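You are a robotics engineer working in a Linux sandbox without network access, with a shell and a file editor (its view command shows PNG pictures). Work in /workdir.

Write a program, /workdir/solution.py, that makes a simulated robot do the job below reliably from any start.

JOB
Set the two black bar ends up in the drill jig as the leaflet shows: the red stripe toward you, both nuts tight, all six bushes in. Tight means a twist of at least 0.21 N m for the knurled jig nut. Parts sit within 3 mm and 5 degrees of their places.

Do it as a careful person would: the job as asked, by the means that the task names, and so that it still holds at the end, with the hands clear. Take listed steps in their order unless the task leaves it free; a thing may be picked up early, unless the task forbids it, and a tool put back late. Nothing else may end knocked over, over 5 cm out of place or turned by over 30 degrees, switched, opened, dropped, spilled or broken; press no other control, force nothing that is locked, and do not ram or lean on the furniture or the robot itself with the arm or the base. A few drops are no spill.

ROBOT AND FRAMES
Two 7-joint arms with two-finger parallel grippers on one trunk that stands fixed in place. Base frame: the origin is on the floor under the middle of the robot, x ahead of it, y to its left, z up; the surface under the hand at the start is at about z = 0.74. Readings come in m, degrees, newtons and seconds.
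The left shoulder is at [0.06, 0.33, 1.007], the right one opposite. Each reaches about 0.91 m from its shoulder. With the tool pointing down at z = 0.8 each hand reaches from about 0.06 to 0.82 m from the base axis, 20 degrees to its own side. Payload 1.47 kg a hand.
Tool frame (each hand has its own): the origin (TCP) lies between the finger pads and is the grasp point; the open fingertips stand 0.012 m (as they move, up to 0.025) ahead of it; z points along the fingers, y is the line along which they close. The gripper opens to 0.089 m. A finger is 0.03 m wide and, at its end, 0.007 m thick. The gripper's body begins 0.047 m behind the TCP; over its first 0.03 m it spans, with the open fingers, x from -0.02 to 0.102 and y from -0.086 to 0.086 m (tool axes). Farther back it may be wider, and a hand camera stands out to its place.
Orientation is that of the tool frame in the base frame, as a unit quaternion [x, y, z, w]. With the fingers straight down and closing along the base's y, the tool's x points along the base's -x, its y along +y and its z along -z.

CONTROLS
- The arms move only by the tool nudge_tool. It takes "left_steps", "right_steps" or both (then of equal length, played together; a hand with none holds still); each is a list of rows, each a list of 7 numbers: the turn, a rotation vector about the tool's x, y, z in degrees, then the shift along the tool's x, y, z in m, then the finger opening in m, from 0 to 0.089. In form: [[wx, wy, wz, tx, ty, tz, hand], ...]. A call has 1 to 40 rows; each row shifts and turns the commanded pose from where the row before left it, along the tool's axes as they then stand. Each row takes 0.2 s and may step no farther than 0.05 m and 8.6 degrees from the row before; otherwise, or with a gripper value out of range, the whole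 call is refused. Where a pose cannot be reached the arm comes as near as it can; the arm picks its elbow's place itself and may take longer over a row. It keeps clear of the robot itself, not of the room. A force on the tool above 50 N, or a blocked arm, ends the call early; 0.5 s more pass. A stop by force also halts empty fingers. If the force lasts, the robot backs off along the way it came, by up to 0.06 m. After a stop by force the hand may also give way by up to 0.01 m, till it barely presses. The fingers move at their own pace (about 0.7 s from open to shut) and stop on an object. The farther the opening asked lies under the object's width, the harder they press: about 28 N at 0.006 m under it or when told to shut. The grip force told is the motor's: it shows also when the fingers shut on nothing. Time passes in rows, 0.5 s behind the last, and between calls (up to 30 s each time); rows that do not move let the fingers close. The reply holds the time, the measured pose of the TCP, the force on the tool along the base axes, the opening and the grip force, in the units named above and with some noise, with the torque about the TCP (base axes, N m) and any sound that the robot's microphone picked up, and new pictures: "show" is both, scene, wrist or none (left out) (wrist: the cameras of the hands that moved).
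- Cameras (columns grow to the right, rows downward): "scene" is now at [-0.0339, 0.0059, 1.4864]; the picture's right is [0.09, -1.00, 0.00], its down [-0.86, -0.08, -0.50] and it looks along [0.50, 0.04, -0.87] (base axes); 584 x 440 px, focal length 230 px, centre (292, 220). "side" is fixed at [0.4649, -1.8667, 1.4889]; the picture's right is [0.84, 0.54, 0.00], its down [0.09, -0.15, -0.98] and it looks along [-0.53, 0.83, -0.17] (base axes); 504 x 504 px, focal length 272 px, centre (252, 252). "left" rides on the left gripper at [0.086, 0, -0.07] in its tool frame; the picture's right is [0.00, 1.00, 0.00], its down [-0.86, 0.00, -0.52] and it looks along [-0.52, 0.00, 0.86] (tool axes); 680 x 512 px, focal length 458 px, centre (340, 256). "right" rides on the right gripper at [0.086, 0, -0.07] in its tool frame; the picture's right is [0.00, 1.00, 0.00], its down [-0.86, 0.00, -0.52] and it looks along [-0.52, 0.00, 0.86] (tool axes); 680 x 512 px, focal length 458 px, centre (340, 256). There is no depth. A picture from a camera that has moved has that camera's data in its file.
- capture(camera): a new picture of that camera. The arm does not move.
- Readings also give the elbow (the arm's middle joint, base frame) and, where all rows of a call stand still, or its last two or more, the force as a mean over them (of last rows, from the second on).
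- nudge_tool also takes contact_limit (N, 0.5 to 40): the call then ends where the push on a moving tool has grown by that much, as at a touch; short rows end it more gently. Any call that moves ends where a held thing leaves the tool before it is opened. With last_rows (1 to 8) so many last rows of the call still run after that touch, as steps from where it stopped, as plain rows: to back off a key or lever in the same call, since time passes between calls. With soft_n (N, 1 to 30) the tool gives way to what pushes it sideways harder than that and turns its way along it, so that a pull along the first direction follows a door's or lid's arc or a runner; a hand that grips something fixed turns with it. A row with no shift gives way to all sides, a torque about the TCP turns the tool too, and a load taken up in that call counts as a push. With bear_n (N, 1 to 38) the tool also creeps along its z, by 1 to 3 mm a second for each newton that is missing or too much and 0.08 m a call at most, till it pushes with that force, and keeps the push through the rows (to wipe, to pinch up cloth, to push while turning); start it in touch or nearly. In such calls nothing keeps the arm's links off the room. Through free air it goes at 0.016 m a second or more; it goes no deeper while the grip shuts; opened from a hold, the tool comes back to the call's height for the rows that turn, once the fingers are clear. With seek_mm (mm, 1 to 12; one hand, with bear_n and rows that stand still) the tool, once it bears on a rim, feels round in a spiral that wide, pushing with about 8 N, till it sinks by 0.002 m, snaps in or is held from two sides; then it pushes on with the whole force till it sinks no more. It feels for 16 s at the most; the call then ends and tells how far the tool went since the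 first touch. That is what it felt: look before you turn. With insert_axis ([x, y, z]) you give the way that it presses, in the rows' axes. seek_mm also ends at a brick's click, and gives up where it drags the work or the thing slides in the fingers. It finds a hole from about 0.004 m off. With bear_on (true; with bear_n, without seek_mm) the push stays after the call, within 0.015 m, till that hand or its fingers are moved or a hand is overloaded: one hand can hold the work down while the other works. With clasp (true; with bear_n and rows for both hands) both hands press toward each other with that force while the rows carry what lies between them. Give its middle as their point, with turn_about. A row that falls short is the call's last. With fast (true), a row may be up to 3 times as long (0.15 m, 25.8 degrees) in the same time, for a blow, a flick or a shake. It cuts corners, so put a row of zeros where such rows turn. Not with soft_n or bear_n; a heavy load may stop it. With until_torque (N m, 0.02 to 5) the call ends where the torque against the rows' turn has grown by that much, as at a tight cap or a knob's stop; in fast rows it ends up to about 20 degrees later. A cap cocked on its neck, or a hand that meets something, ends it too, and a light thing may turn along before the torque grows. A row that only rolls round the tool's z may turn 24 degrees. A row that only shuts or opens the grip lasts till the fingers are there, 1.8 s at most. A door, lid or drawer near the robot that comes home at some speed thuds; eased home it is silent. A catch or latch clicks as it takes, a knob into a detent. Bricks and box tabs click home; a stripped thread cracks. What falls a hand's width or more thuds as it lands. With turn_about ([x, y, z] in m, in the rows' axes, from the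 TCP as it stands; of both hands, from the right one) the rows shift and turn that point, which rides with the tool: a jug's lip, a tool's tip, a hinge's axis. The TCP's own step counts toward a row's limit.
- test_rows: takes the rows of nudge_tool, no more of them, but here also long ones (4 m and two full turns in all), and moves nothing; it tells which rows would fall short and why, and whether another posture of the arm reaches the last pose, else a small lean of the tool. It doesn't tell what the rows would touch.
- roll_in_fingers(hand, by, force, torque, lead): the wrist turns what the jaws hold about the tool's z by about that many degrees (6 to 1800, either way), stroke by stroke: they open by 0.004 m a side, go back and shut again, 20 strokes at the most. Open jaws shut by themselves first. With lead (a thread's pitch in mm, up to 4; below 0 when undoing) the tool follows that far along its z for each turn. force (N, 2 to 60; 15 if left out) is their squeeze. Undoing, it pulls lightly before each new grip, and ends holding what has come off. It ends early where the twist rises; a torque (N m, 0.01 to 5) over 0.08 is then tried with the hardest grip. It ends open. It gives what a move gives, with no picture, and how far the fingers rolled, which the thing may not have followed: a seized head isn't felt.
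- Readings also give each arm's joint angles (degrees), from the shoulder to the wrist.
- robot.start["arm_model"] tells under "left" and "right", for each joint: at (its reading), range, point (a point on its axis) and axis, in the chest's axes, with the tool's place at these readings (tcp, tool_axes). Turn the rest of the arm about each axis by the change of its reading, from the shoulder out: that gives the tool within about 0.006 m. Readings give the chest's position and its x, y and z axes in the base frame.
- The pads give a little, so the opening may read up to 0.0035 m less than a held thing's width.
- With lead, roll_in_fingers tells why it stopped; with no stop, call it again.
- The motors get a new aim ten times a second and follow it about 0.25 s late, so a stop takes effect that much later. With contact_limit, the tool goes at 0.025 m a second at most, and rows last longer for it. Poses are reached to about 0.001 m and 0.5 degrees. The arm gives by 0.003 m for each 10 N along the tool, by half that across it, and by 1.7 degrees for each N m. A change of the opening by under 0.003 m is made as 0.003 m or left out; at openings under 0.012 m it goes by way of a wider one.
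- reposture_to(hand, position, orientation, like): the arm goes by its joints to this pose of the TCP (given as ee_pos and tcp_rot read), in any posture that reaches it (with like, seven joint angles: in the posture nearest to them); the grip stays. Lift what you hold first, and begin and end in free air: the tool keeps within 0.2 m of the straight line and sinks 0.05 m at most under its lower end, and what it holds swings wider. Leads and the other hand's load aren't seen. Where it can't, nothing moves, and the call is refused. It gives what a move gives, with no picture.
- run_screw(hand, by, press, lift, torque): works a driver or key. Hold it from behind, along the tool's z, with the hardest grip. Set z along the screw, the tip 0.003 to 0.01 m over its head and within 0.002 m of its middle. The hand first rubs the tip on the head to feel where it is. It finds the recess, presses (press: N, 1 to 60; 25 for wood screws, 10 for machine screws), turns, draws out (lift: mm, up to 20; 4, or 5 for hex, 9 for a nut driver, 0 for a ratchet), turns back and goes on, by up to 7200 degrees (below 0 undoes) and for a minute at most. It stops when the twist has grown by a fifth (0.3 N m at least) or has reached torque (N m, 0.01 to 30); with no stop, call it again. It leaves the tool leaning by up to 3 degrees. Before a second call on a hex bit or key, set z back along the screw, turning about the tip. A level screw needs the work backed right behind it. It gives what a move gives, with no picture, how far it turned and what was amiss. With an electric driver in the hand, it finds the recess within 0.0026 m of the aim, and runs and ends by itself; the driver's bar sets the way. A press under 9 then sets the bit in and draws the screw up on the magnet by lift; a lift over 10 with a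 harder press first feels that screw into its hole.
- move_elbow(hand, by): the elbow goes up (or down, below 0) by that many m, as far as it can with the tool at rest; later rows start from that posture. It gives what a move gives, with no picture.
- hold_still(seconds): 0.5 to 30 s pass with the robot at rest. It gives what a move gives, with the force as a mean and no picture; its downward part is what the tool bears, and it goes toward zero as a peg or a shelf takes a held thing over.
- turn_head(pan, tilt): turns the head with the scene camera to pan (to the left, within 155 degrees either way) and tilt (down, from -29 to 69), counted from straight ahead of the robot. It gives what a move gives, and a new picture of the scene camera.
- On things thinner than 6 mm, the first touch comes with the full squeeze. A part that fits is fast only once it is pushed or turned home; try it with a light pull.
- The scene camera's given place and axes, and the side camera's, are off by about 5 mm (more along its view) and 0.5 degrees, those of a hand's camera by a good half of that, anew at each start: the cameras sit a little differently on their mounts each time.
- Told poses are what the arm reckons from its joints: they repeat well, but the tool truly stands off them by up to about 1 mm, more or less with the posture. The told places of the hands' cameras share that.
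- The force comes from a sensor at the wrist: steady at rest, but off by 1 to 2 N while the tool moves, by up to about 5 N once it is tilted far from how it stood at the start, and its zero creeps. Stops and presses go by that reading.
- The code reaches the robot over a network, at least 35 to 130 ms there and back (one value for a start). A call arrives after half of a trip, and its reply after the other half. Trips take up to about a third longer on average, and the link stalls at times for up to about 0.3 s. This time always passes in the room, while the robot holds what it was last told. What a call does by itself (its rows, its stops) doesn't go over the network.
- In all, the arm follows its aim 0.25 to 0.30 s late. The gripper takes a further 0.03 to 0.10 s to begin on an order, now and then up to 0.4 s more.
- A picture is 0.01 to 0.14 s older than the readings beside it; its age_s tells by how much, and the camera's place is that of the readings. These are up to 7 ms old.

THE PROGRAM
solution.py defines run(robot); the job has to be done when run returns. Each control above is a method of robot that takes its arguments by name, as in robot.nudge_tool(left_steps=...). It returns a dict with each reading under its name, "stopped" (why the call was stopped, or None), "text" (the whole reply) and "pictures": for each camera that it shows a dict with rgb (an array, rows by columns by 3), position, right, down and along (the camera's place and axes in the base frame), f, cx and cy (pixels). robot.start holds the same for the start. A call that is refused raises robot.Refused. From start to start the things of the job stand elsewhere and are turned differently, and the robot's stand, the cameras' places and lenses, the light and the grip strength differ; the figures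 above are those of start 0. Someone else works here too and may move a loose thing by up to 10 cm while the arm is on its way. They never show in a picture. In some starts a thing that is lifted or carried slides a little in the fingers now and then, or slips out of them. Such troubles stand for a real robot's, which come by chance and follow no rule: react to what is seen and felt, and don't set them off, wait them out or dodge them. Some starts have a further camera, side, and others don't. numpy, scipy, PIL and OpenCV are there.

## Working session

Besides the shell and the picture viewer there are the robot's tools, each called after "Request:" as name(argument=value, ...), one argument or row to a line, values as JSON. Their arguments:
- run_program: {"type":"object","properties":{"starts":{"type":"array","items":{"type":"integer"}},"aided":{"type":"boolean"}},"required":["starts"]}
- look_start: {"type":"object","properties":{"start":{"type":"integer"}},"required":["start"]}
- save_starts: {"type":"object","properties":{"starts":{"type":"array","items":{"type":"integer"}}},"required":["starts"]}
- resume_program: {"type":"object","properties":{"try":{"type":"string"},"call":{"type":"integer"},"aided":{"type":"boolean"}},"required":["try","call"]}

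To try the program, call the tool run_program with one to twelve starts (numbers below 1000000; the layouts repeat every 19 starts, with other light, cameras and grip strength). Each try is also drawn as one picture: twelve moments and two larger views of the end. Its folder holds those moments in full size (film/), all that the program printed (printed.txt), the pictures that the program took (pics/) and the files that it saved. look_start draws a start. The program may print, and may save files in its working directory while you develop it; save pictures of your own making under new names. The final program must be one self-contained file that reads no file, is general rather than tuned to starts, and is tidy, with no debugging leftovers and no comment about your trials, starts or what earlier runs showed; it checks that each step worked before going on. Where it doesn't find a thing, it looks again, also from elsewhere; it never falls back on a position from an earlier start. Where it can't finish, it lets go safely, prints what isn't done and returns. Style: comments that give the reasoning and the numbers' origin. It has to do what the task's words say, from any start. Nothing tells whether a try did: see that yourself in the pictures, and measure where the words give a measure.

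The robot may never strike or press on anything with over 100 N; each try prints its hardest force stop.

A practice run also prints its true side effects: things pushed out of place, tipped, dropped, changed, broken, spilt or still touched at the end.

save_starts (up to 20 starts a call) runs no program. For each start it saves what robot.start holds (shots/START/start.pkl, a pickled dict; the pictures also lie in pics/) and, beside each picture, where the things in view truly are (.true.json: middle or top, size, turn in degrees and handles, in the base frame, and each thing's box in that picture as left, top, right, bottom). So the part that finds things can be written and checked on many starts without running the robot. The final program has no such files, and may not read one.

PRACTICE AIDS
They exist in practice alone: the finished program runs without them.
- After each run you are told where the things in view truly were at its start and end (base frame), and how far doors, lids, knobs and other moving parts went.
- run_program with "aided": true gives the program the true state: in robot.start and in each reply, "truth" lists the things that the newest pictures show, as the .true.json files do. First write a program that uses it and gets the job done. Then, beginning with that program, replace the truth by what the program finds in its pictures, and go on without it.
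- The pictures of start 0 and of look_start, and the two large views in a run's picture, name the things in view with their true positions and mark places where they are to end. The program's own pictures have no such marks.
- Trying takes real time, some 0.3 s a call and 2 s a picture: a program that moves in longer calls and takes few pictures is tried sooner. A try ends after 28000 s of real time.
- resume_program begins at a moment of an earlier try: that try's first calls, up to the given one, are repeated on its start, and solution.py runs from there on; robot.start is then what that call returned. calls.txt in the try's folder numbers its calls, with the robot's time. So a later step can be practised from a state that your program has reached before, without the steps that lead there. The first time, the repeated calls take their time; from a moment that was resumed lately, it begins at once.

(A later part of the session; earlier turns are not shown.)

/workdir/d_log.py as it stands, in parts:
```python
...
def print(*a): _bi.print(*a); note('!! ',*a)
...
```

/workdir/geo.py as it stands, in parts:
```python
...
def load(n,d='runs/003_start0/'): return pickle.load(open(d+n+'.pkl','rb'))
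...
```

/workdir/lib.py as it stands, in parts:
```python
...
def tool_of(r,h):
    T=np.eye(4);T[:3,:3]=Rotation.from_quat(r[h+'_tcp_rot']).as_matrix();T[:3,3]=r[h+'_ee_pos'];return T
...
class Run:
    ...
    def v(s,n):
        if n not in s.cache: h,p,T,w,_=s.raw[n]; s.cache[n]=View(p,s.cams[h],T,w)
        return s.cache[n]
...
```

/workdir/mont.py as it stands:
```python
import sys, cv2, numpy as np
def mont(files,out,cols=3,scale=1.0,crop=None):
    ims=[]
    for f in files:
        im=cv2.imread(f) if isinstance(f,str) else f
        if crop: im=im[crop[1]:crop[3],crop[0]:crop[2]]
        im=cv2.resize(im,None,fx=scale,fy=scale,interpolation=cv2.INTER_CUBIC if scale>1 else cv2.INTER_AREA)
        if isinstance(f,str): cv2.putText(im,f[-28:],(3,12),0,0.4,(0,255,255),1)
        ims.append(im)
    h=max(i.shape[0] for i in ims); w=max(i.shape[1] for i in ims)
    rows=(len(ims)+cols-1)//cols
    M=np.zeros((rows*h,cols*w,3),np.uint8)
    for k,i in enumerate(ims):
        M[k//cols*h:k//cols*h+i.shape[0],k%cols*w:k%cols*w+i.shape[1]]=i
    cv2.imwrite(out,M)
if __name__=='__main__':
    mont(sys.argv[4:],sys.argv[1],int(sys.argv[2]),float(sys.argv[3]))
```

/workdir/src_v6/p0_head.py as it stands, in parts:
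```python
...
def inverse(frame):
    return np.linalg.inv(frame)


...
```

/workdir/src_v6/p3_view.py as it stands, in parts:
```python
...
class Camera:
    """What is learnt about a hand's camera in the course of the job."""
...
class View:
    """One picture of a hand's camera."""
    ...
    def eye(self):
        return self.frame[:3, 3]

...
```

Request:
run_program(
  starts=[58,59,60,61,62,63,64,65,66,67,68,69],
)

```text
start 58: the program ran to its end; ended at 997 s after 398 calls; force stops 0; side effects: none; picture: runs/019_start58/film.png
truly, at the start (base frame, m): jig bridge plate middle [0.339, 0.088, 0.746], turned -87.0 degrees; jig spigot middle [0.266, 0.274, 0.77], turned -96.0 degrees; jig saddle middle [0.571, 0.064, 0.754], turned -120.0 degrees; black bar end middle [0.491, 0.427, 0.763], turned 20.0 degrees; jig sleeve middle [0.374, 0.349, 0.757], turned 151.0 degrees; thick washer middle [0.271, 0.329, 0.772], turned -96.0 degrees; large drill bush middle [0.253, 0.145, 0.762], turned -96.0 degrees; jig spigot middle [0.237, -0.024, 0.77], turned -96.0 degrees; jig saddle middle [0.331, -0.108, 0.754], turned 63.0 degrees; black bar end middle [0.478, -0.093, 0.763], turned 2.0 degrees; jig sleeve middle [0.458, -0.011, 0.757], turned -145.0 degrees; thick washer middle [0.231, -0.079, 0.772], turned -96.0 degrees; large drill bush middle [0.249, 0.105, 0.762], turned -96.0 degrees; knurled jig nut middle [0.365, 0.284, 0.748], turned -74.0 degrees; knurled jig nut middle [0.302, -0.189, 0.748], turned 82.0 degrees; jig parts block middle [0.251, 0.125, 0.757], turned -96.0 degrees
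truly, at the end (base frame, m): jig bridge plate middle [0.349, 0.139, 0.746], turned -86.0 degrees; jig spigot middle [0.42, 0.145, 0.768], turned -165.0 degrees; jig saddle middle [0.472, 0.145, 0.766], turned -90.0 degrees; black bar end middle [0.476, 0.145, 0.794], turned 0.0 degrees; jig sleeve middle [0.472, 0.192, 0.777], turned -162.0 degrees; thick washer middle [0.271, 0.329, 0.772], turned -96.0 degrees; large drill bush middle [0.253, 0.145, 0.762], turned -96.0 degrees; jig spigot middle [0.42, 0.075, 0.768], turned -58.0 degrees; jig saddle middle [0.472, 0.075, 0.766], turned 90.0 degrees; black bar end middle [0.476, 0.075, 0.794], turned 0.0 degrees; jig sleeve middle [0.471, 0.028, 0.777], turned -149.0 degrees; thick washer middle [0.231, -0.079, 0.772], turned -96.0 degrees; large drill bush middle [0.249, 0.105, 0.762], turned -96.0 degrees; middle drill bush middle [0.245, 0.065, 0.762], turned -96.0 degrees; small drill bush middle [0.241, 0.025, 0.762], turned -96.0 degrees; knurled jig nut middle [0.365, 0.284, 0.748], turned -74.0 degrees
Trying to put in the bridge plate: the bridge plate isn't where it was.
Trying to put in the bridge plate: no hand can take the bridge plate.
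Trying to put in the bridge plate: no hand can take the bridge plate.
Trying to put in the bridge plate: no hand can take the bridge plate.
Trying to put in the bridge plate: no hand can take the bridge plate.
Trying to put in the bridge plate: no hand can take the bridge plate.
Trying to put in the bridge plate: no hand can take the bridge plate.
Trying to put in the bridge plate: no hand can take the bridge plate.
Trying to put in the bridge plate: no hand can take the bridge plate.
Trying to put in the bridge plate: no hand can take the bridge plate.
Giving up, since there is no way to put in the bridge plate.  Not done: put in the bridge plate; put in the left washer; put in the right washer; put in the left nut; put in the right nut; tighten the left nut; tighten the right nut; tighten the left nut; put in the left small bush; put in the right small bush; put in the left middle bush; put in the right middle bush; put in the left large bush; put in the right large bush.

start 59: the program ran to its end; ended at 1329 s after 572 calls; force stops 0; side effects: none; picture: runs/019_start59/film.png
truly, at the start (base frame, m): jig bridge plate middle [0.431, 0.17, 0.746], turned -103.0 degrees; jig spigot middle [0.337, 0.363, 0.77], turned -89.0 degrees; jig saddle middle [0.441, 0.343, 0.754], turned 170.0 degrees; black bar end middle [0.607, 0.403, 0.763], turned 65.0 degrees; jig sleeve middle [0.684, 0.138, 0.757], turned -60.0 degrees; thick washer middle [0.336, 0.418, 0.772], turned -89.0 degrees; large drill bush middle [0.338, 0.233, 0.762], turned -89.0 degrees; middle drill bush middle [0.338, 0.273, 0.762], turned -89.0 degrees; small drill bush middle [0.337, 0.313, 0.762], turned -89.0 degrees; jig spigot middle [0.34, 0.063, 0.77],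 turned -89.0 degrees; jig saddle middle [0.607, 0.012, 0.754], turned -18.0 degrees; black bar end middle [0.541, -0.068, 0.763], turned 0.0 degrees; jig sleeve middle [0.382, -0.085, 0.757], turned -49.0 degrees; thick washer middle [0.34, 0.008, 0.772], turned -89.0 degrees; large drill bush middle [0.339, 0.193, 0.762], turned -89.0 degrees; middle drill bush middle [0.339, 0.153, 0.762], turned -89.0 degrees
truly, at the end (base frame, m): jig bridge plate middle [0.572, 0.16, 0.801], turned -90.0 degrees; jig spigot middle [0.52, 0.195, 0.768], turned -120.0 degrees; jig saddle middle [0.572, 0.195, 0.766], turned 90.0 degrees; black bar end middle [0.576, 0.195, 0.794], turned 0.0 degrees; thick washer middle [0.572, 0.242, 0.809], turned -126.0 degrees; large drill bush middle [0.555, 0.195, 0.807], turned -135.0 degrees; middle drill bush middle [0.573, 0.195, 0.807], turned -45.0 degrees; small drill bush middle [0.591, 0.195, 0.807], turned -135.0 degrees; jig spigot middle [0.52, 0.125, 0.768], turned -60.0 degrees; jig saddle middle [0.572, 0.125, 0.766], turned -90.0 degrees; black bar end middle [0.576, 0.125, 0.794], turned 0.0 degrees; jig sleeve middle [0.572, 0.079, 0.777], turned -4.0 degrees; thick washer middle [0.572, 0.078, 0.809], turned -75.0 degrees; large drill bush middle [0.555, 0.125, 0.807], turned -45.0 degrees; middle drill bush middle [0.573, 0.125, 0.807], turned -46.0 degrees; small drill bush middle [0.591, 0.125, 0.807], turned -45.0 degrees
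Trying to put in the left sleeve: the sleeve has left the fingers.

start 60: the program ran to its end; ended at 1145 s after 495 calls; force stops 0; side effects: none; picture: runs/019_start60/film.png
truly, at the start (base frame, m): jig bridge plate middle [0.392, 0.112, 0.746], turned -90.0 degrees; jig spigot middle [0.314, 0.248, 0.77], turned -89.0 degrees; jig saddle middle [0.507, 0.269, 0.754], turned -132.0 degrees; black bar end middle [0.429, 0.415, 0.763], turned -20.0 degrees; jig sleeve middle [0.535, -0.028, 0.757], turned 137.0 degrees; thick washer middle [0.313, 0.303, 0.772], turned -89.0 degrees; large drill bush middle [0.316, 0.118, 0.762], turned -89.0 degrees; middle drill bush middle [0.315, 0.158, 0.762], turned -89.0 degrees; small drill bush middle [0.314, 0.198, 0.762], turned -89.0 degrees; jig spigot middle [0.319, -0.052, 0.77], turned -89.0 degrees; jig saddle middle [0.614, -0.008, 0.754], turned -163.0 degrees; black bar end middle [0.542, -0.124, 0.763], turned 37.0 degrees; jig sleeve middle [0.28, -0.148, 0.757], turned 0.0 degrees; thick washer middle [0.319, -0.107, 0.772], turned -89.0 degrees; large drill bush middle [0.316, 0.078, 0.762], turned -89.0 degrees; middle drill bush middle [0.317, 0.038, 0.762], turned -89.0 degrees
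truly, at the end (base frame, m): jig bridge plate middle [0.522, 0.111, 0.801], turned -90.0 degrees; jig spigot middle [0.47, 0.145, 0.768], turned -139.0 degrees; jig saddle middle [0.522, 0.145, 0.766], turned -90.0 degrees; black bar end middle [0.526, 0.145, 0.794], turned 0.0 degrees; thick washer middle [0.522, 0.192, 0.809], turned -105.0 degrees; large drill bush middle [0.503, 0.145, 0.807], turned -134.0 degrees; middle drill bush middle [0.522, 0.146, 0.807], turned -44.0 degrees; small drill bush middle [0.54, 0.145, 0.807], turned -135.0 degrees; jig spigot middle [0.47, 0.075, 0.768], turned -59.0 degrees; jig saddle middle [0.522, 0.075, 0.766], turned -90.0 degrees; black bar end middle [0.526, 0.075, 0.794], turned 0.0 degrees; jig sleeve middle [0.522, 0.028, 0.777], turned 47.0 degrees; thick washer middle [0.522, 0.028, 0.809], turned -60.0 degrees; large drill bush middle [0.504, 0.076, 0.807], turned -45.0 degrees; middle drill bush middle [0.523, 0.076, 0.807], turned -45.0 degrees; small drill bush middle [0.54, 0.075, 0.807], turned -45.0 degrees

start 61: the program ran to its end; ended at 1285 s after 531 calls; force stops 0; side effects: none; picture: runs/019_start61/film.png
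truly, at the start (base frame, m): jig bridge plate middle [0.341, 0.104, 0.746], turned -94.0 degrees; jig spigot middle [0.264, 0.228, 0.77], turned -90.0 degrees; jig saddle middle [0.572, 0.174, 0.754], turned 58.0 degrees; black bar end middle [0.515, 0.37, 0.763], turned 13.0 degrees; jig sleeve middle [0.568, 0.12, 0.757], turned 14.0 degrees; thick washer middle [0.263, 0.283, 0.772], turned -90.0 degrees; jig spigot middle [0.266, -0.072, 0.77], turned -90.0 degrees; jig saddle middle [0.567, 0.008, 0.754], turned -103.0 degrees; black bar end middle [0.402, -0.107, 0.763], turned -167.0 degrees; jig sleeve middle [0.445, -0.036, 0.757], turned 135.0 degrees; thick washer middle [0.266, -0.127, 0.772], turned -90.0 degrees; knurled jig nut middle [0.396, 0.415, 0.748], turned 85.0 degrees; knurled jig nut middle [0.319, -0.182, 0.748], turned -70.0 degrees; wooden spindle middle [0.34, -0.24, 0.776], turned -90.0 degrees; stripped bar end middle [0.486, -0.234, 0.761], turned -180.0 degrees; wooden spindle middle [0.34, -0.305, 0.776], turned -90.0 degrees
truly, at the end (base frame, m): jig bridge plate middle [0.472, 0.11, 0.801], turned -90.0 degrees; jig spigot middle [0.42, 0.145, 0.768], turned -121.0 degrees; jig saddle middle [0.472, 0.145, 0.766], turned 90.0 degrees; black bar end middle [0.476, 0.145, 0.794], turned 0.0 degrees; thick washer middle [0.472, 0.192, 0.809], turned -108.0 degrees; large drill bush middle [0.455, 0.144, 0.807], turned -135.0 degrees; middle drill bush middle [0.473, 0.144, 0.807], turned -45.0 degrees; small drill bush middle [0.491, 0.144, 0.807], turned -32.0 degrees; jig spigot middle [0.42, 0.075, 0.768], turned -60.0 degrees; jig saddle middle [0.472, 0.075, 0.766], turned -90.0 degrees; black bar end middle [0.476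, 0.075, 0.794], turned 0.0 degrees; jig sleeve middle [0.472, 0.028, 0.777], turned 150.0 degrees; thick washer middle [0.472, 0.028, 0.809], turned -90.0 degrees; large drill bush middle [0.455, 0.074, 0.807], turned -45.0 degrees; middle drill bush middle [0.473, 0.075, 0.807], turned -45.0 degrees; small drill bush middle [0.491, 0.075, 0.807], turned -45.0 degrees

start 62: the program ran to its end; ended at 1430 s after 442 calls; force stops 0; side effects: none; picture: runs/019_start62/film.png
truly, at the start (base frame, m): jig bridge plate middle [0.341, 0.123, 0.746], turned -92.0 degrees; jig saddle middle [0.327, -0.016, 0.754], turned -9.0 degrees; black bar end middle [0.376, 0.368, 0.763], turned -65.0 degrees; jig sleeve middle [0.472, 0.208, 0.757], turned 116.0 degrees; jig spigot middle [0.248, -0.11, 0.77], turned -93.0 degrees; jig saddle middle [0.595, 0.02, 0.754], turned -57.0 degrees; black bar end middle [0.492, -0.163, 0.763], turned -142.0 degrees; jig sleeve middle [0.291, -0.229, 0.757], turned 84.0 degrees; knurled jig nut middle [0.504, 0.294, 0.748], turned 97.0 degrees; knurled jig nut middle [0.341, -0.076, 0.748], turned 113.0 degrees; wooden spindle middle [0.34, -0.29, 0.776], turned -90.0 degrees; jig parts block middle [0.255, 0.04, 0.757], turned -93.0 degrees; stripped bar end middle [0.486, -0.284, 0.761], turned -180.0 degrees; jig leaflet middle [0.746, 0.09, 0.873], turned -87.0 degrees; wooden spindle middle [0.34, -0.355, 0.776], turned -90.0 degrees; masking cap middle [0.265, -0.314, 0.748], turned -90.0 degrees
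truly, at the end (base frame, m): jig bridge plate middle [0.341, 0.123, 0.746], turned -92.0 degrees; jig spigot middle [0.42, 0.095, 0.768], turned -107.0 degrees; jig saddle middle [0.472, 0.025, 0.766], turned 90.0 degrees; black bar end middle [0.437, 0.343, 0.755], turned -134.0 degrees; thick washer middle [0.264, 0.245, 0.772], turned -93.0 degrees; large drill bush middle [0.256, 0.06, 0.762], turned -93.0 degrees; middle drill bush middle [0.257, 0.1, 0.762], turned -93.0 degrees; small drill bush middle [0.259, 0.14, 0.762], turned -93.0 degrees; jig spigot middle [0.42, 0.025, 0.768], turned -91.0 degrees; jig saddle middle [0.472, 0.095, 0.766], turned -90.0 degrees; black bar end middle [0.492, -0.163, 0.763], turned -142.0 degrees; jig sleeve middle [0.291, -0.229, 0.757], turned 84.0 degrees; thick washer middle [0.246, -0.165, 0.772], turned -93.0 degrees; large drill bush middle [0.254, 0.02, 0.762], turned -93.0 degrees; middle drill bush middle [0.252, -0.02, 0.762], turned -93.0 degrees; small drill bush middle [0.25, -0.06, 0.762], turned -93.0 degrees
Trying to put in the left bar end: the bar end isn't where it was.
Trying to put in the left bar end: no hand can take the bar end.
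Trying to put in the left bar end: no hand can take the bar end.
Trying to put in the left bar end: the fingers met something beside the bar end.
Trying to put in the left bar end: no hand can take the bar end.
Trying to put in the left bar end: the left arm finds no clear way to [0.393 0.324 0.91 ].
Trying to put in the left bar end: no hand can take the bar end.
Trying to put in the left bar end: no hand can take the bar end.
Trying to put in the left bar end: the fingers met something beside the bar end.
Trying to put in the left bar end: no hand can take the bar end.
Giving up, since there is no way to put in the left bar end.  Not done: put in the left bar end; put in the right bar end; put in the left sleeve; put in the right sleeve; put in the bridge plate; put in the left washer; put in the right washer; put in the left nut; put in the right nut; tighten the left nut; tighten the right nut; tighten the left nut; put in the left small bush; put in the right small bush; put in the left middle bush; put in the right middle bush; put in the left large bush; put in the right large bush.

start 63: the program ran to its end; ended at 1325 s after 549 calls; force stops 0; side effects: none; picture: runs/019_start63/film.png
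truly, at the start (base frame, m): jig bridge plate middle [0.445, 0.037, 0.746], turned -85.0 degrees; jig spigot middle [0.358, 0.181, 0.77], turned -91.0 degrees; jig saddle middle [0.473, 0.23, 0.754], turned 98.0 degrees; black bar end middle [0.498, 0.323, 0.763], turned -180.0 degrees; jig sleeve middle [0.521, 0.231, 0.757], turned 74.0 degrees; thick washer middle [0.359, 0.236, 0.772], turned -91.0 degrees; large drill bush middle [0.357, 0.051, 0.762], turned -91.0 degrees; middle drill bush middle [0.357, 0.091, 0.762], turned -91.0 degrees; small drill bush middle [0.358, 0.131, 0.762], turned -91.0 degrees; jig spigot middle [0.355, -0.119, 0.77], turned -91.0 degrees; jig saddle middle [0.672, 0.005, 0.754], turned 128.0 degrees; black bar end middle [0.521, -0.18, 0.763], turned -154.0 degrees; jig sleeve middle [0.333, -0.256, 0.757], turned -31.0 degrees; thick washer middle [0.354, -0.174, 0.772], turned -91.0 degrees; large drill bush middle [0.356, 0.011, 0.762], turned -91.0 degrees; middle drill bush middle [0.356, -0.029, 0.762], turned -91.0 degrees
truly, at the end (base frame, m): jig bridge plate middle [0.572, 0.06, 0.801], turned -90.0 degrees; jig spigot middle [0.52, 0.095, 0.768], turned -120.0 degrees; jig saddle middle [0.572, 0.095, 0.766], turned 90.0 degrees; black bar end middle [0.576, 0.095, 0.794], turned 0.0 degrees; jig sleeve middle [0.572, 0.142, 0.777], turned 134.0 degrees; thick washer middle [0.572, 0.142, 0.809], turned -121.0 degrees; large drill bush middle [0.554, 0.095, 0.807], turned -135.0 degrees; middle drill bush middle [0.573, 0.095, 0.807], turned -134.0 degrees; small drill bush middle [0.591, 0.095, 0.807], turned -135.0 degrees; jig spigot middle [0.52, 0.025, 0.768], turned -59.0 degrees; jig saddle middle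 [0.572, 0.025, 0.766], turned 90.0 degrees; black bar end middle [0.576, 0.025, 0.794], turned 0.0 degrees; jig sleeve middle [0.572, -0.022, 0.777], turned 28.0 degrees; thick washer middle [0.572, -0.022, 0.809], turned -61.0 degrees; large drill bush middle [0.555, 0.025, 0.807], turned -135.0 degrees; middle drill bush middle [0.573, 0.025, 0.807], turned -135.0 degrees
Trying to put in the left bar end: the nut isn't where it was.
Trying to put in the left nut: the nut isn't where it was.

start 64: the program ran to its end; ended at 1676 s after 683 calls; force stops 0; side effects: none; picture: runs/019_start64/film.png
truly, at the start (base frame, m): jig bridge plate middle [0.336, 0.1, 0.746], turned -94.0 degrees; jig saddle middle [0.286, 0.386, 0.754], turned 25.0 degrees; black bar end middle [0.467, 0.355, 0.763], turned -71.0 degrees; jig sleeve middle [0.591, 0.096, 0.757], turned -49.0 degrees; jig saddle middle [0.312, -0.209, 0.754], turned 87.0 degrees; black bar end middle [0.534, -0.186, 0.763], turned 6.0 degrees; jig sleeve middle [0.545, 0.244, 0.757], turned -163.0 degrees; knurled jig nut middle [0.347, 0.233, 0.748], turned 106.0 degrees; knurled jig nut middle [0.567, -0.044, 0.748], turned -175.0 degrees; wooden spindle middle [0.34, -0.29, 0.776], turned -90.0 degrees; jig parts block middle [0.244, 0.05, 0.757], turned -91.0 degrees; stripped bar end middle [0.486, -0.284, 0.761], turned -180.0 degrees; wooden spindle middle [0.34, -0.355, 0.776], turned -90.0 degrees; stripped bar end middle [0.486, -0.35, 0.761], turned -180.0 degrees
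truly, at the end (base frame, m): jig bridge plate middle [0.472, 0.06, 0.801], turned -90.0 degrees; jig spigot middle [0.42, 0.095, 0.768], turned -105.0 degrees; black bar end middle [0.476, 0.095, 0.794], turned 0.0 degrees; jig sleeve middle [0.472, -0.022, 0.777], turned 14.0 degrees; jig spigot middle [0.42, 0.025, 0.768], turned -90.0 degrees; jig saddle middle [0.472, 0.025, 0.766], turned 90.0 degrees; black bar end middle [0.476, 0.026, 0.794], turned 0.0 degrees; thick washer middle [0.472, -0.022, 0.809], turned -106.0 degrees; small drill bush middle [0.49, 0.025, 0.807], turned -135.0 degrees; knurled jig nut middle [0.472, -0.022, 0.82], turned -161.0 degrees; wooden spindle middle [0.34, -0.355, 0.776], turned -90.0 degrees; masking plug middle [0.265, -0.461, 0.758], turned -90.0 degrees; wooden spindle middle [0.34, -0.29, 0.776], turned -90.0 degrees; masking cap middle [0.265, -0.38, 0.748], turned -90.0 degrees; masking collar middle [0.34, -0.431, 0.744], turned -90.0 degrees; masking collar middle [0.34, -0.497, 0.744], turned -90.0 degrees
Trying to put in the left saddle: the saddle isn't to be seen in its place.
Trying to put in the left saddle: the saddle has left the fingers.
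Trying to put in the bridge plate: the bridge plate has left the fingers.

start 65: the program ran to its end; ended at 1264 s after 530 calls; force stops 0; side effects: none; picture: runs/019_start65/film.png
truly, at the start (base frame, m): jig bridge plate middle [0.43, 0.196, 0.746], turned -97.0 degrees; jig spigot middle [0.355, 0.292, 0.77], turned -91.0 degrees; jig saddle middle [0.462, 0.367, 0.754], turned -132.0 degrees; black bar end middle [0.509, 0.485, 0.763], turned -143.0 degrees; jig sleeve middle [0.549, 0.389, 0.757], turned -42.0 degrees; thick washer middle [0.356, 0.347, 0.772], turned -91.0 degrees; large drill bush middle [0.352, 0.162, 0.762], turned -91.0 degrees; middle drill bush middle [0.353, 0.202, 0.762], turned -91.0 degrees; small drill bush middle [0.354, 0.242, 0.762], turned -91.0 degrees; jig saddle middle [0.655, 0.006, 0.754], turned -140.0 degrees; black bar end middle [0.54, -0.094, 0.763], turned -15.0 degrees; jig sleeve middle [0.415, -0.025, 0.757], turned -100.0 degrees; knurled jig nut middle [0.572, 0.287, 0.748], turned 73.0 degrees; knurled jig nut middle [0.566, -0.018, 0.748], turned 79.0 degrees; wooden spindle middle [0.44, -0.19, 0.776], turned -90.0 degrees; wooden spindle middle [0.44, -0.255, 0.776], turned -90.0 degrees
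truly, at the end (base frame, m): jig bridge plate middle [0.572, 0.16, 0.801], turned -90.0 degrees; jig spigot middle [0.52, 0.195, 0.768], turned -122.0 degrees; jig saddle middle [0.572, 0.195, 0.766], turned -90.0 degrees; black bar end middle [0.576, 0.195, 0.794], turned 0.0 degrees; large drill bush middle [0.554, 0.195, 0.807], turned -134.0 degrees; middle drill bush middle [0.572, 0.195, 0.807], turned -45.0 degrees; small drill bush middle [0.59, 0.194, 0.807], turned -134.0 degrees; jig spigot middle [0.52, 0.125, 0.768], turned -59.0 degrees; jig saddle middle [0.572, 0.125, 0.766], turned -90.0 degrees; black bar end middle [0.576, 0.125, 0.794], turned 0.0 degrees; jig sleeve middle [0.572, 0.078, 0.777], turned -63.0 degrees; thick washer middle [0.572, 0.078, 0.809], turned -75.0 degrees; large drill bush middle [0.554, 0.125, 0.807], turned -45.0 degrees; middle drill bush middle [0.572, 0.125, 0.807], turned -45.0 degrees; small drill bush middle [0.59, 0.125, 0.807], turned -45.0 degrees; knurled jig nut middle [0.572, 0.078, 0.82], turned 94.0 degrees
Trying to put in the right bar end: the bar end has left the fingers.

start 66: the program ran to its end; ended at 1323 s after 577 calls; force stops 0; side effects: none; picture: runs/019_start66/film.png
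truly, at the start (base frame, m): jig bridge plate middle [0.383, 0.096, 0.746], turned -94.0 degrees; jig saddle middle [0.519, 0.307, 0.754], turned -19.0 degrees; black bar end middle [0.371, 0.309, 0.763], turned -102.0 degrees; jig sleeve middle [0.54, -0.016, 0.757], turned -177.0 degrees; jig spigot middle [0.303, -0.069, 0.77], turned -88.0 degrees; jig saddle middle [0.615, 0.104, 0.754], turned -30.0 degrees; black bar end middle [0.407, -0.107, 0.763], turned 123.0 degrees; jig sleeve middle [0.308, -0.198, 0.757], turned 151.0 degrees; thick washer middle [0.305, -0.124, 0.772], turned -88.0 degrees; knurled jig nut middle [0.502, 0.424, 0.748], turned 14.0 degrees; knurled jig nut middle [0.548, -0.074, 0.748], turned -92.0 degrees; jig parts block middle [0.297, 0.081, 0.757], turned -88.0 degrees; wooden spindle middle [0.39, -0.24, 0.776], turned -90.0 degrees; wooden spindle middle [0.39, -0.305, 0.776], turned -90.0 degrees; masking cap middle [0.315, -0.264, 0.748], turned -90.0 degrees; stripped bar end middle [0.536, -0.234, 0.761], turned -180.0 degrees
truly, at the end (base frame, m): jig bridge plate middle [0.522, 0.11, 0.801], turned -90.0 degrees; jig spigot middle [0.47, 0.145, 0.768], turned -135.0 degrees; jig saddle middle [0.522, 0.145, 0.766], turned -90.0 degrees; black bar end middle [0.526, 0.145, 0.794], turned 0.0 degrees; jig sleeve middle [0.522, 0.193, 0.777], turned -177.0 degrees; thick washer middle [0.522, 0.192, 0.809], turned -89.0 degrees; large drill bush middle [0.504, 0.145, 0.807], turned -136.0 degrees; middle drill bush middle [0.522, 0.144, 0.807], turned -46.0 degrees; small drill bush middle [0.54, 0.145, 0.807], turned -46.0 degrees; jig spigot middle [0.47, 0.075, 0.768], turned -60.0 degrees; jig saddle middle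 [0.522, 0.075, 0.766], turned -90.0 degrees; black bar end middle [0.526, 0.075, 0.794], turned 0.0 degrees; jig sleeve middle [0.522, 0.028, 0.777], turned -176.0 degrees; thick washer middle [0.522, 0.028, 0.809], turned -61.0 degrees; large drill bush middle [0.504, 0.075, 0.807], turned -136.0 degrees; middle drill bush middle [0.522, 0.075, 0.807], turned -135.0 degrees
Trying to put in the left nut: the nut isn't where it was.
Trying to put in the left middle bush: the middle bush stands 3 mm too high.

start 67: the program ran to its end; ended at 1285 s after 562 calls; force stops 0; side effects: none; picture: runs/019_start67/film.png
truly, at the start (base frame, m): jig bridge plate middle [0.404, 0.43, 0.746], turned -98.0 degrees; jig spigot middle [0.343, 0.233, 0.77], turned -92.0 degrees; jig saddle middle [0.563, 0.296, 0.754], turned -119.0 degrees; black bar end middle [0.505, 0.43, 0.763], turned -73.0 degrees; jig sleeve middle [0.423, 0.255, 0.757], turned -44.0 degrees; thick washer middle [0.345, 0.288, 0.772], turned -92.0 degrees; large drill bush middle [0.339, 0.103, 0.762], turned -92.0 degrees; middle drill bush middle [0.34, 0.143, 0.762], turned -92.0 degrees; small drill bush middle [0.342, 0.183, 0.762], turned -92.0 degrees; jig spigot middle [0.334, -0.067, 0.77], turned -92.0 degrees; jig saddle middle [0.538, -0.025, 0.754], turned 66.0 degrees; black bar end middle [0.525, -0.12, 0.763], turned -23.0 degrees; jig sleeve middle [0.394, 0.134, 0.757], turned -73.0 degrees; thick washer middle [0.332, -0.121, 0.772], turned -92.0 degrees; large drill bush middle [0.338, 0.063, 0.762], turned -92.0 degrees; middle drill bush middle [0.337, 0.023, 0.762], turned -92.0 degrees
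truly, at the end (base frame, m): jig bridge plate middle [0.522, 0.111, 0.801], turned -90.0 degrees; jig spigot middle [0.47, 0.145, 0.768], turned -105.0 degrees; jig saddle middle [0.522, 0.146, 0.766], turned -90.0 degrees; black bar end middle [0.526, 0.146, 0.794], turned 0.0 degrees; thick washer middle [0.522, 0.192, 0.809], turned -105.0 degrees; large drill bush middle [0.504, 0.146, 0.807], turned -135.0 degrees; middle drill bush middle [0.522, 0.146, 0.807], turned -45.0 degrees; small drill bush middle [0.54, 0.146, 0.807], turned -45.0 degrees; jig spigot middle [0.47, 0.075, 0.768], turned -59.0 degrees; jig saddle middle [0.522, 0.075, 0.766], turned 90.0 degrees; black bar end middle [0.526, 0.075, 0.794], turned 0.0 degrees; jig sleeve middle [0.522, 0.028, 0.777], turned -71.0 degrees; thick washer middle [0.522, 0.029, 0.809], turned -60.0 degrees; large drill bush middle [0.504, 0.076, 0.807], turned -45.0 degrees; middle drill bush middle [0.522, 0.076, 0.807], turned -45.0 degrees; small drill bush middle [0.54, 0.075, 0.807], turned -45.0 degrees
Trying to put in the left spigot: the left camera doesn't show the jig as it should be.
Trying to put in the left spigot: the left camera doesn't show the jig as it should be.
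Trying to put in the left spigot: none is to be seen.

start 68: the program ran to its end; ended at 1230 s after 520 calls; force stops 0; side effects: none; picture: runs/019_start68/film.png
truly, at the start (base frame, m): jig bridge plate middle [0.421, 0.103, 0.746], turned -93.0 degrees; jig saddle middle [0.537, 0.214, 0.754], turned 46.0 degrees; black bar end middle [0.486, 0.318, 0.763], turned 164.0 degrees; jig sleeve middle [0.648, 0.199, 0.757], turned -133.0 degrees; large drill bush middle [0.337, 0.122, 0.762], turned -90.0 degrees; middle drill bush middle [0.337, 0.162, 0.762], turned -90.0 degrees; jig spigot middle [0.338, -0.048, 0.77], turned -90.0 degrees; jig saddle middle [0.68, 0.089, 0.754], turned -119.0 degrees; black bar end middle [0.521, -0.222, 0.763], turned -177.0 degrees; jig sleeve middle [0.665, -0.018, 0.757], turned -149.0 degrees; thick washer middle [0.338, -0.103, 0.772], turned -90.0 degrees; large drill bush middle [0.337, 0.082, 0.762], turned -90.0 degrees; middle drill bush middle [0.337, 0.042, 0.762], turned -90.0 degrees; small drill bush middle [0.337, 0.002, 0.762], turned -90.0 degrees; knurled jig nut middle [0.526, -0.094, 0.748], turned 112.0 degrees; knurled jig nut middle [0.409, -0.157, 0.748], turned -96.0 degrees
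truly, at the end (base frame, m): jig bridge plate middle [0.572, 0.06, 0.801], turned -90.0 degrees; jig spigot middle [0.52, 0.095, 0.768], turned -135.0 degrees; jig saddle middle [0.572, 0.095, 0.766], turned 90.0 degrees; black bar end middle [0.576, 0.095, 0.794], turned 0.0 degrees; thick washer middle [0.572, 0.143, 0.809], turned -120.0 degrees; large drill bush middle [0.554, 0.095, 0.807], turned -135.0 degrees; middle drill bush middle [0.572, 0.095, 0.807], turned -135.0 degrees; small drill bush middle [0.59, 0.095, 0.807], turned -45.0 degrees; jig spigot middle [0.52, 0.026, 0.768], turned -59.0 degrees; jig saddle middle [0.572, 0.026, 0.766], turned -90.0 degrees; black bar end middle [0.576, 0.026, 0.794], turned 0.0 degrees; jig sleeve middle [0.572, -0.022, 0.777], turned -158.0 degrees; thick washer middle [0.572, -0.021, 0.809], turned -60.0 degrees; large drill bush middle [0.554, 0.025, 0.807], turned -45.0 degrees; middle drill bush middle [0.572, 0.025, 0.807], turned -45.0 degrees; small drill bush middle [0.591, 0.025, 0.807], turned -45.0 degrees

start 69: the program ran to its end; ended at 2613 s after 918 calls; force stops 0; side effects: none; picture: runs/019_start69/film.png
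truly, at the start (base frame, m): jig bridge plate middle [0.379, 0.159, 0.746], turned -96.0 degrees; jig saddle middle [0.444, 0.308, 0.754], turned -89.0 degrees; black bar end middle [0.393, 0.447, 0.763], turned -113.0 degrees; jig sleeve middle [0.602, 0.155, 0.757], turned -104.0 degrees; jig saddle middle [0.509, 0.002, 0.754], turned -42.0 degrees; black bar end middle [0.539, -0.077, 0.763], turned 164.0 degrees; jig sleeve middle [0.614, 0.079, 0.757], turned -156.0 degrees; knurled jig nut middle [0.577, 0.339, 0.748], turned -176.0 degrees; knurled jig nut middle [0.383, 0.02, 0.748], turned 79.0 degrees; wooden spindle middle [0.39, -0.19, 0.776], turned -90.0 degrees; stripped bar end middle [0.536, -0.184, 0.761], turned -180.0 degrees; wooden spindle middle [0.39, -0.255, 0.776], turned -90.0 degrees; stripped bar end middle [0.536, -0.25, 0.761], turned -180.0 degrees; jig parts block middle [0.299, 0.183, 0.757], turned -91.0 degrees; jig leaflet middle [0.787, 0.075, 0.873], turned -86.0 degrees
truly, at the end (base frame, m): jig bridge plate middle [0.522, 0.16, 0.801], turned -90.0 degrees; jig spigot middle [0.47, 0.195, 0.768], turned -166.0 degrees; jig saddle middle [0.522, 0.195, 0.766], turned -90.0 degrees; black bar end middle [0.525, 0.195, 0.794], turned 0.0 degrees; jig sleeve middle [0.522, 0.242, 0.777], turned -104.0 degrees; thick washer middle [0.522, 0.242, 0.809], turned -120.0 degrees; small drill bush middle [0.504, 0.269, 0.746], turned 94.0 degrees; jig spigot middle [0.47, 0.125, 0.768], turned -59.0 degrees; jig saddle middle [0.522, 0.125, 0.766], turned -90.0 degrees; black bar end middle [0.526, 0.125, 0.794], turned 0.0 degrees; jig sleeve middle [0.522, 0.078, 0.777], turned 132.0 degrees; thick washer middle [0.522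, 0.078, 0.809], turned -59.0 degrees; small drill bush middle [0.298, 0.084, 0.762], turned -91.0 degrees; knurled jig nut middle [0.522, 0.242, 0.82], turned 168.0 degrees; knurled jig nut middle [0.522, 0.078, 0.82], turned 97.0 degrees; masking plug middle [0.315, -0.407, 0.758], turned -90.0 degrees
Trying to put in the left sleeve: the sleeve has left the fingers.
Trying to put in the right sleeve: the sleeve has left the fingers.
Trying to put in the right sleeve: the sleeve isn't where it was.
Trying to put in the left small bush: the small bush has left the fingers.
Trying to put in the left small bush: no hand can take the small bush.
Trying to put in the left small bush: no hand can take the small bush.
Trying to put in the left small bush: no hand can take the small bush.
Trying to put in the left small bush: no hand can take the small bush.
Trying to put in the left small bush: no hand can take the small bush.
Trying to put in the left small bush: no hand can take the small bush.
Trying to put in the left small bush: no hand can take the small bush.
Trying to put in the left small bush: no hand can take the small bush.
Trying to put in the left small bush: no hand can take the small bush.
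Giving up, since there is no way to put in the left small bush.  Not done: put in the left small bush; put in the right small bush; put in the left middle bush; put in the right middle bush; put in the left large bush; put in the right large bush.
```

View /workdir/runs/019_start58/film.png

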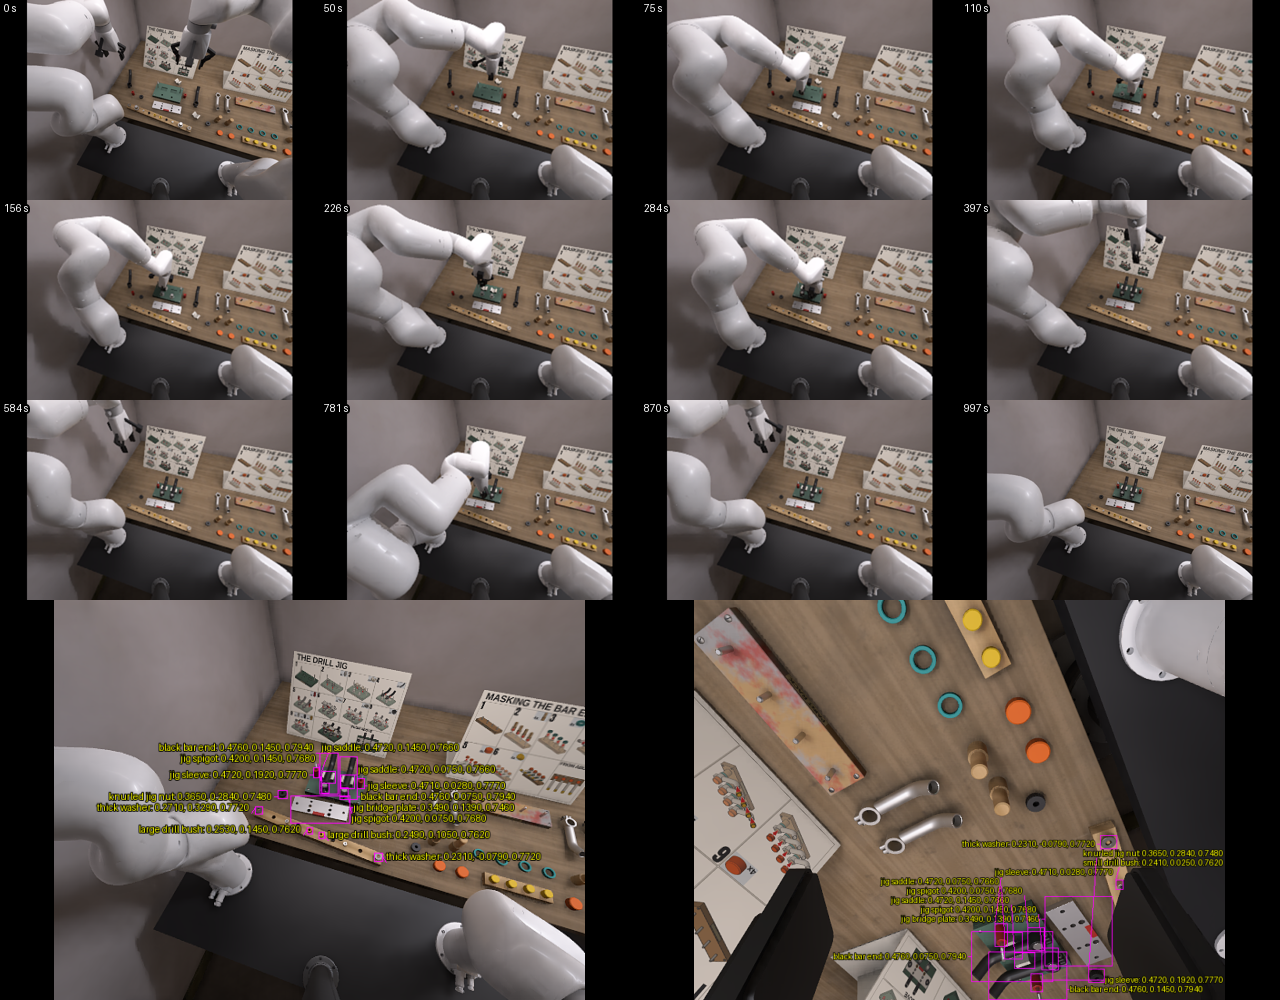

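```bash
cd /workdir; ls runs/019_start58/pics | tr '\n' ' '; echo; head -c 900 runs/019_start58/calls.txt; cat runs/019_start58/pics/$(ls runs/019_start58/pics | grep json | tail -1)
```

```text
000_left.json 000_left.png 000_right.json 000_right.png 000_scene.json 000_scene.png 000_side.json 000_side.png 006_left.json 006_left.png 008_left.json 008_left.png 011_left.json 011_left.png 013_left.json 013_left.png 016_left.json 016_left.png 018_left.json 018_left.png 021_left.json 021_left.png 023_left.json 023_left.png 028_left.json 028_left.png 031_left.json 031_left.png 041_left.json 041_left.png 050_left.json 050_left.png 056_left.json 056_left.png 059_left.json 059_left.png 070_left.json 070_left.png 078_left.json 078_left.png 084_left.json 084_left.png 087_left.json 087_left.png 097_left.json 097_left.png 107_left.json 107_left.png 113_left.json 113_left.png 115_left.json 115_left.png 125_left.json 125_left.png 132_left.json 132_left.png 138_left.json 138_left.png 141_left.json 141_left.png 150_left.json 150_left.png 161_left.json 161_left.png 167_left.json 167_left.png 169_left.json 169_left.png 178_left.json 178_left.png 186_left.json 186_left.png 191_left.json 191_left.png 194_left.json 194_left.png 202_left.json 202_left.png 210_left.json 210_left.png 216_left.json 216_left.png 218_left.json 218_left.png 226_left.json 226_left.png 234_left.json 234_left.png 240_left.json 240_left.png 242_left.json 242_left.png 247_left.json 247_left.png 249_left.json 249_left.png 252_left.json 252_left.png 254_left.json 254_left.png 258_left.json 258_left.png 261_left.json 261_left.png 263_left.json 263_left.png 265_left.json 265_left.png 267_left.json 267_left.png 269_left.json 269_left.png 272_left.json 272_left.png 275_left.json 275_left.png 277_left.json 277_left.png 279_left.json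 279_left.png 281_left.json 281_left.png 286_left.json 286_left.png 288_left.json 288_left.png 290_left.json 290_left.png 292_left.json 292_left.png 294_left.json 294_left.png 297_left.json 297_left.png 299_left.json 299_left.png 301_left.json 301_left.png 304_left.json 304_left.png 306_left.json 306_left.png 309_left.json 309_left.png 311_left.json 311_left.png 316_left.json 316_left.png 318_left.json 318_left.png 320_left.json 320_left.png 322_left.json 322_left.png 325_left.json 325_left.png 327_left.json 327_left.png 329_left.json 329_left.png 331_left.json 331_left.png 336_left.json 336_left.png 339_left.json 339_left.png 341_left.json 341_left.png 343_left.json 343_left.png 346_left.json 346_left.png 348_left.json 348_left.png 350_left.json 350_left.png 352_left.json 352_left.png 357_left.json 357_left.png 359_left.json 359_left.png 361_left.json 361_left.png 363_left.json 363_left.png 365_left.json 365_left.png 367_left.json 367_left.png 369_left.json 369_left.png 373_left.json 373_left.png 375_left.json 375_left.png 377_left.json 377_left.png 379_left.json 379_left.png 384_left.json 384_left.png 386_left.json 386_left.png 388_left.json 388_left.png 390_left.json 390_left.png 392_left.json 392_left.png 394_left.json 394_left.png 396_left.json 396_left.png 398_left.json 398_left.png 402_left.json 402_left.png 404_left.json 404_left.png 406_left.json 406_left.png 408_left.json 408_left.png 413_left.json 413_left.png 415_left.json 415_left.png 417_left.json 417_left.png 419_left.json 419_left.png 422_left.json 422_left.png 424_left.json 424_left.png 426_left.json 426_left.png 428_left.json 428_left.png 433_left.json 433_left.png 435_left.json 435_left.png 437_left.json 437_left.png 439_left.json 439_left.png 442_left.json 442_left.png 444_left.json 444_left.png 446_left.json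 446_left.png 448_left.json 448_left.png 
1 5.5 s reposture_to
2 6.5 s nudge_tool
3 12.4 s reposture_to
4 13.2 s nudge_tool
5 15.1 s reposture_to
6 15.9 s nudge_tool
7 20.7 s reposture_to
8 21.5 s nudge_tool
9 23.3 s reposture_to
10 24.1 s nudge_tool
11 30.1 s reposture_to
12 30.9 s nudge_tool
13 33.5 s reposture_to
14 34.4 s nudge_tool
15 37.0 s reposture_to
16 37.8 s nudge_tool
17 40.4 s reposture_to
18 41.2 s nudge_tool
19 49.7 s nudge_tool
20 51.9 s reposture_to
21 53.3 s nudge_tool
22 54.1 s nudge_tool
23 57.8 s nudge_tool
24 58.7 s nudge_tool
25 59.6 s nudge_tool
26 62.0 s nudge_tool
27 63.2 s nudge_tool
28 64.9 s nudge_tool
29 66.3 s nudge_tool
30 68.6 s reposture_to
31 72.7 s nudge_tool
32 73.5 s nudge_tool
33 74.8 s nudge_tool
34 76.4 s nudge_tool
35 77.7 s nudge_tool
36 79.5 s nudge_tool
37 81.1 s nudge_tool
38 82.9 s nudge_tool
39 83.7 s nudge_tool
40 85.2 s nudge_tool
41 87.3 s nudge_tool
42 89.6 s reposture_to
43 91{"position": [0.287, 0.1982, 0.9906], "right": [0.7063, 0.7079, 0.0027], "down": [0.6061, -0.6067, 0.5145], "along": [0.3658, -0.3618, -0.8575], "f": 457.6, "cx": 340.0, "cy": 256.0, "age_s": 0.034}
```

```bash
cd /workdir && export OPENBLAS_NUM_THREADS=1 && cat > t22.py <<'EOF'
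from lib import *
def pics(run):
    d=glob.glob(f'/workdir/runs/{run}*')[0]; out=[]
    for f in sorted(glob.glob(d+'/pics/*_left.json')+glob.glob(d+'/pics/*_right.json'),key=lambda f:(int(os.path.basename(f).split('_')[0]),f)):
        p=json.load(open(f)); p['file']=f[:-4]+'png'; p['n']=int(os.path.basename(f).split('_')[0]); p['hand']=f.split('_')[-1][:-5]; out.append(p)
    return out
_st=pickle.load(open('/workdir/shots/0/start.pkl','rb')); _v=View(_st['pictures']['left'],Camera(),tool_of(_st,'left'),.089); _M=inverse(_v.told)@_v.tool
def mkview(p,cam,w=.089):
    q=dict(p,rgb=cv2.imread(p['file'])[:,:,::-1]); v=View(q,cam,np.eye(4),w); v.tool=v.told@_M; v.fingers.frame=v.tool; v.n=p['n']; return v
def tool(p):
    T=np.eye(4); T[:3,:3]=np.array([p[k] for k in ('right','down','along')]).T; T[:3,3]=p['position']; return T@_M
if __name__=='__main__':
    P=pics(sys.argv[1])
    if len(sys.argv)==2: print(' '.join('%d%s(%d,%d,%d)'%(p['n'],p['hand'][0],*(tool(p)[:3,3]*1e3).round()) for p in P))
    else:
        ims=[cv2.imread(p['file']) for n in sys.argv[2:] for p in P if p['n']==int(n)]
        ims=[(255*(i/255)**.75).astype(np.uint8) for i in ims]; k=2 if len(ims)<=4 else 3
        while len(ims)%k: ims.append(ims[0]*0)
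        im=np.vstack([np.hstack(ims[i:i+k]) for i in range(0,len(ims),k)]); cv2.imwrite('v/a.png',cv2.resize(im,None,fx=1300/im.shape[1],fy=1300/im.shape[1],interpolation=cv2.INTER_AREA))
EOF
python3 t22.py 019_start62
```

```text
0l(472,325,1019) 0r(382,-83,1073) 6l(469,304,1080) 8l(470,80,1080) 11l(470,-50,1080) 13l(470,200,1080) 17l(458,60,940) 19l(458,60,940) 22l(458,60,940) 24l(458,60,940) 28r(457,60,940) 31r(459,60,939) 33r(459,60,940) 36r(458,61,940) 41r(262,190,891) 44r(261,189,828) 54r(420,95,825) 63r(419,94,822) 69r(249,-109,891) 71r(248,-110,828) 82r(420,25,825) 92r(419,25,820) 98r(596,19,866) 101r(595,21,801) 110r(472,96,807) 118r(471,95,811) 124r(328,-16,866) 126r(326,-17,801) 136r(472,26,805) 142r(472,25,813) 149l(355,420,861) 151l(353,419,820) 157l(470,304,1080) 159l(470,80,1080) 161l(470,-50,1080) 164l(470,200,1080) 168l(301,358,920) 170l(300,358,920) 172l(300,358,920) 175l(301,357,920) 180l(470,304,1080) 182l(470,80,1080) 184l(470,-51,1080) 186l(470,200,1080) 189l(600,304,1080) 191l(600,80,1080) 193l(600,199,1080) 197l(301,358,920) 199l(300,358,920) 201l(300,358,919) 203l(301,358,920) 207l(495,-161,920) 209l(495,-161,920) 211l(495,-162,920) 214l(495,-162,920) 219l(470,303,1080) 221l(470,81,1080) 223l(470,-50,1080) 225l(469,200,1080) 228l(329,304,1080) 230l(330,80,1080) 232l(330,-50,1080) 234l(330,199,1080) 238l(301,358,920) 240l(301,358,920) 242l(300,357,919) 244l(301,357,920) 248l(495,-161,920) 250l(494,-161,920) 252l(494,-162,920) 255l(495,-162,920) 260l(366,299,858) 262l(369,305,804) 269l(470,304,1080) 271l(471,81,1081) 274l(470,-50,1080) 276l(470,200,1080) 279l(301,358,920) 281l(300,358,920) 283l(301,358,920) 285l(301,357,920) 289l(495,-161,920) 291l(495,-161,920) 293l(495,-162,920) 296l(495,-162,920) 301l(470,303,1080) 303l(470,80,1080) 305l(470,-51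,1080) 307l(470,200,1080) 310l(301,358,921) 313l(300,358,920) 315l(300,358,920) 317l(301,357,920) 320l(495,-162,920) 323l(495,-161,920) 325l(495,-162,920) 328l(495,-162,920) 332l(366,299,858) 335l(368,305,808) 343l(396,277,788) 353l(471,303,1080) 355l(470,81,1080) 357l(470,-50,1080) 359l(470,200,1079) 361l(600,303,1080) 363l(600,80,1080) 365l(600,200,1080) 369l(435,353,920) 371l(434,353,920) 373l(434,353,919) 375l(435,352,920) 378l(495,-161,920) 380l(495,-161,920) 382l(494,-162,920) 385l(495,-162,920) 390l(470,303,1080) 392l(470,80,1080) 394l(470,-50,1080) 396l(470,200,1080) 398l(330,304,1080) 400l(330,80,1080) 402l(330,-50,1080) 404l(330,200,1080) 408l(434,352,920) 410l(434,352,920) 412l(434,351,920) 414l(435,352,920) 417l(495,-161,921) 419l(495,-161,920) 421l(495,-162,920) 424l(496,-162,920) 429l(470,304,1080) 431l(470,80,1080) 433l(470,-50,1080) 435l(470,200,1080) 438l(435,352,920) 440l(433,352,920) 442l(434,352,920) 444l(434,352,920) 448l(496,-161,920) 450l(494,-161,920) 452l(495,-161,920) 455l(495,-162,920) 459l(384,278,858) 461l(391,276,803) 468l(470,303,1080) 471l(470,80,1080) 473l(470,-50,1080) 475l(470,200,1080) 478l(435,352,921) 480l(434,352,920) 482l(434,352,920) 484l(434,352,920) 487l(495,-161,920) 489l(495,-161,920) 492l(495,-161,920) 495l(495,-162,920)
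```

```bash
cd /workdir && export OPENBLAS_NUM_THREADS=1 && python3 t22.py 019_start62 6 149 157 170 262 335 343 371 461; sed -n '128,145p;225,240p;283,305p' runs/019_start62/calls.txt | tr '\n' ';'
```

```text
128 253.8 s nudge_tool;129 255.3 s reposture_to;130 256.1 s nudge_tool;131 261.0 s reposture_to;132 261.9 s nudge_tool;133 264.4 s reposture_to;134 266.0 s nudge_tool;135 275.9 s nudge_tool;136 282.0 s reposture_to;137 282.9 s nudge_tool;138 285.5 s reposture_to;139 286.3 s nudge_tool;140 289.1 s reposture_to;141 289.9 s nudge_tool;142 292.5 s reposture_to;143 293.4 s nudge_tool;144 324.4 s nudge_tool;145 325.5 s nudge_tool;225 619.0 s nudge_tool;226 620.5 s nudge_tool;227 626.4 s reposture_to;228 627.2 s nudge_tool;229 629.5 s reposture_to;230 631.1 s nudge_tool;231 636.0 s reposture_to;232 636.8 s nudge_tool;233 639.3 s reposture_to;234 640.9 s nudge_tool;235 649.8 s nudge_tool;236 655.9 s reposture_to;237 656.8 s nudge_tool;238 659.4 s reposture_to;239 660.2 s nudge_tool;240 662.8 s reposture_to;283 855.1 s nudge_tool;284 857.1 s reposture_to;285 860.0 s nudge_tool;286 860.8 s nudge_tool;287 863.6 s nudge_tool;288 864.5 s nudge_tool;289 865.5 s nudge_tool;290 869.0 s nudge_tool;291 870.2 s nudge_tool;292 871.8 s nudge_tool;293 873.6 s nudge_tool;294 882.4 s reposture_to;295 888.1 s nudge_tool;296 888.9 s nudge_tool;297 891.2 s nudge_tool;298 894.3 s nudge_tool;299 895.5 s nudge_tool;300 897.4 s nudge_tool;301 899.0 s nudge_tool;302 901.7 s nudge_tool;303 903.1 s nudge_tool;304 908.8 s reposture_to;305 909.6 s nudge_tool;
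```

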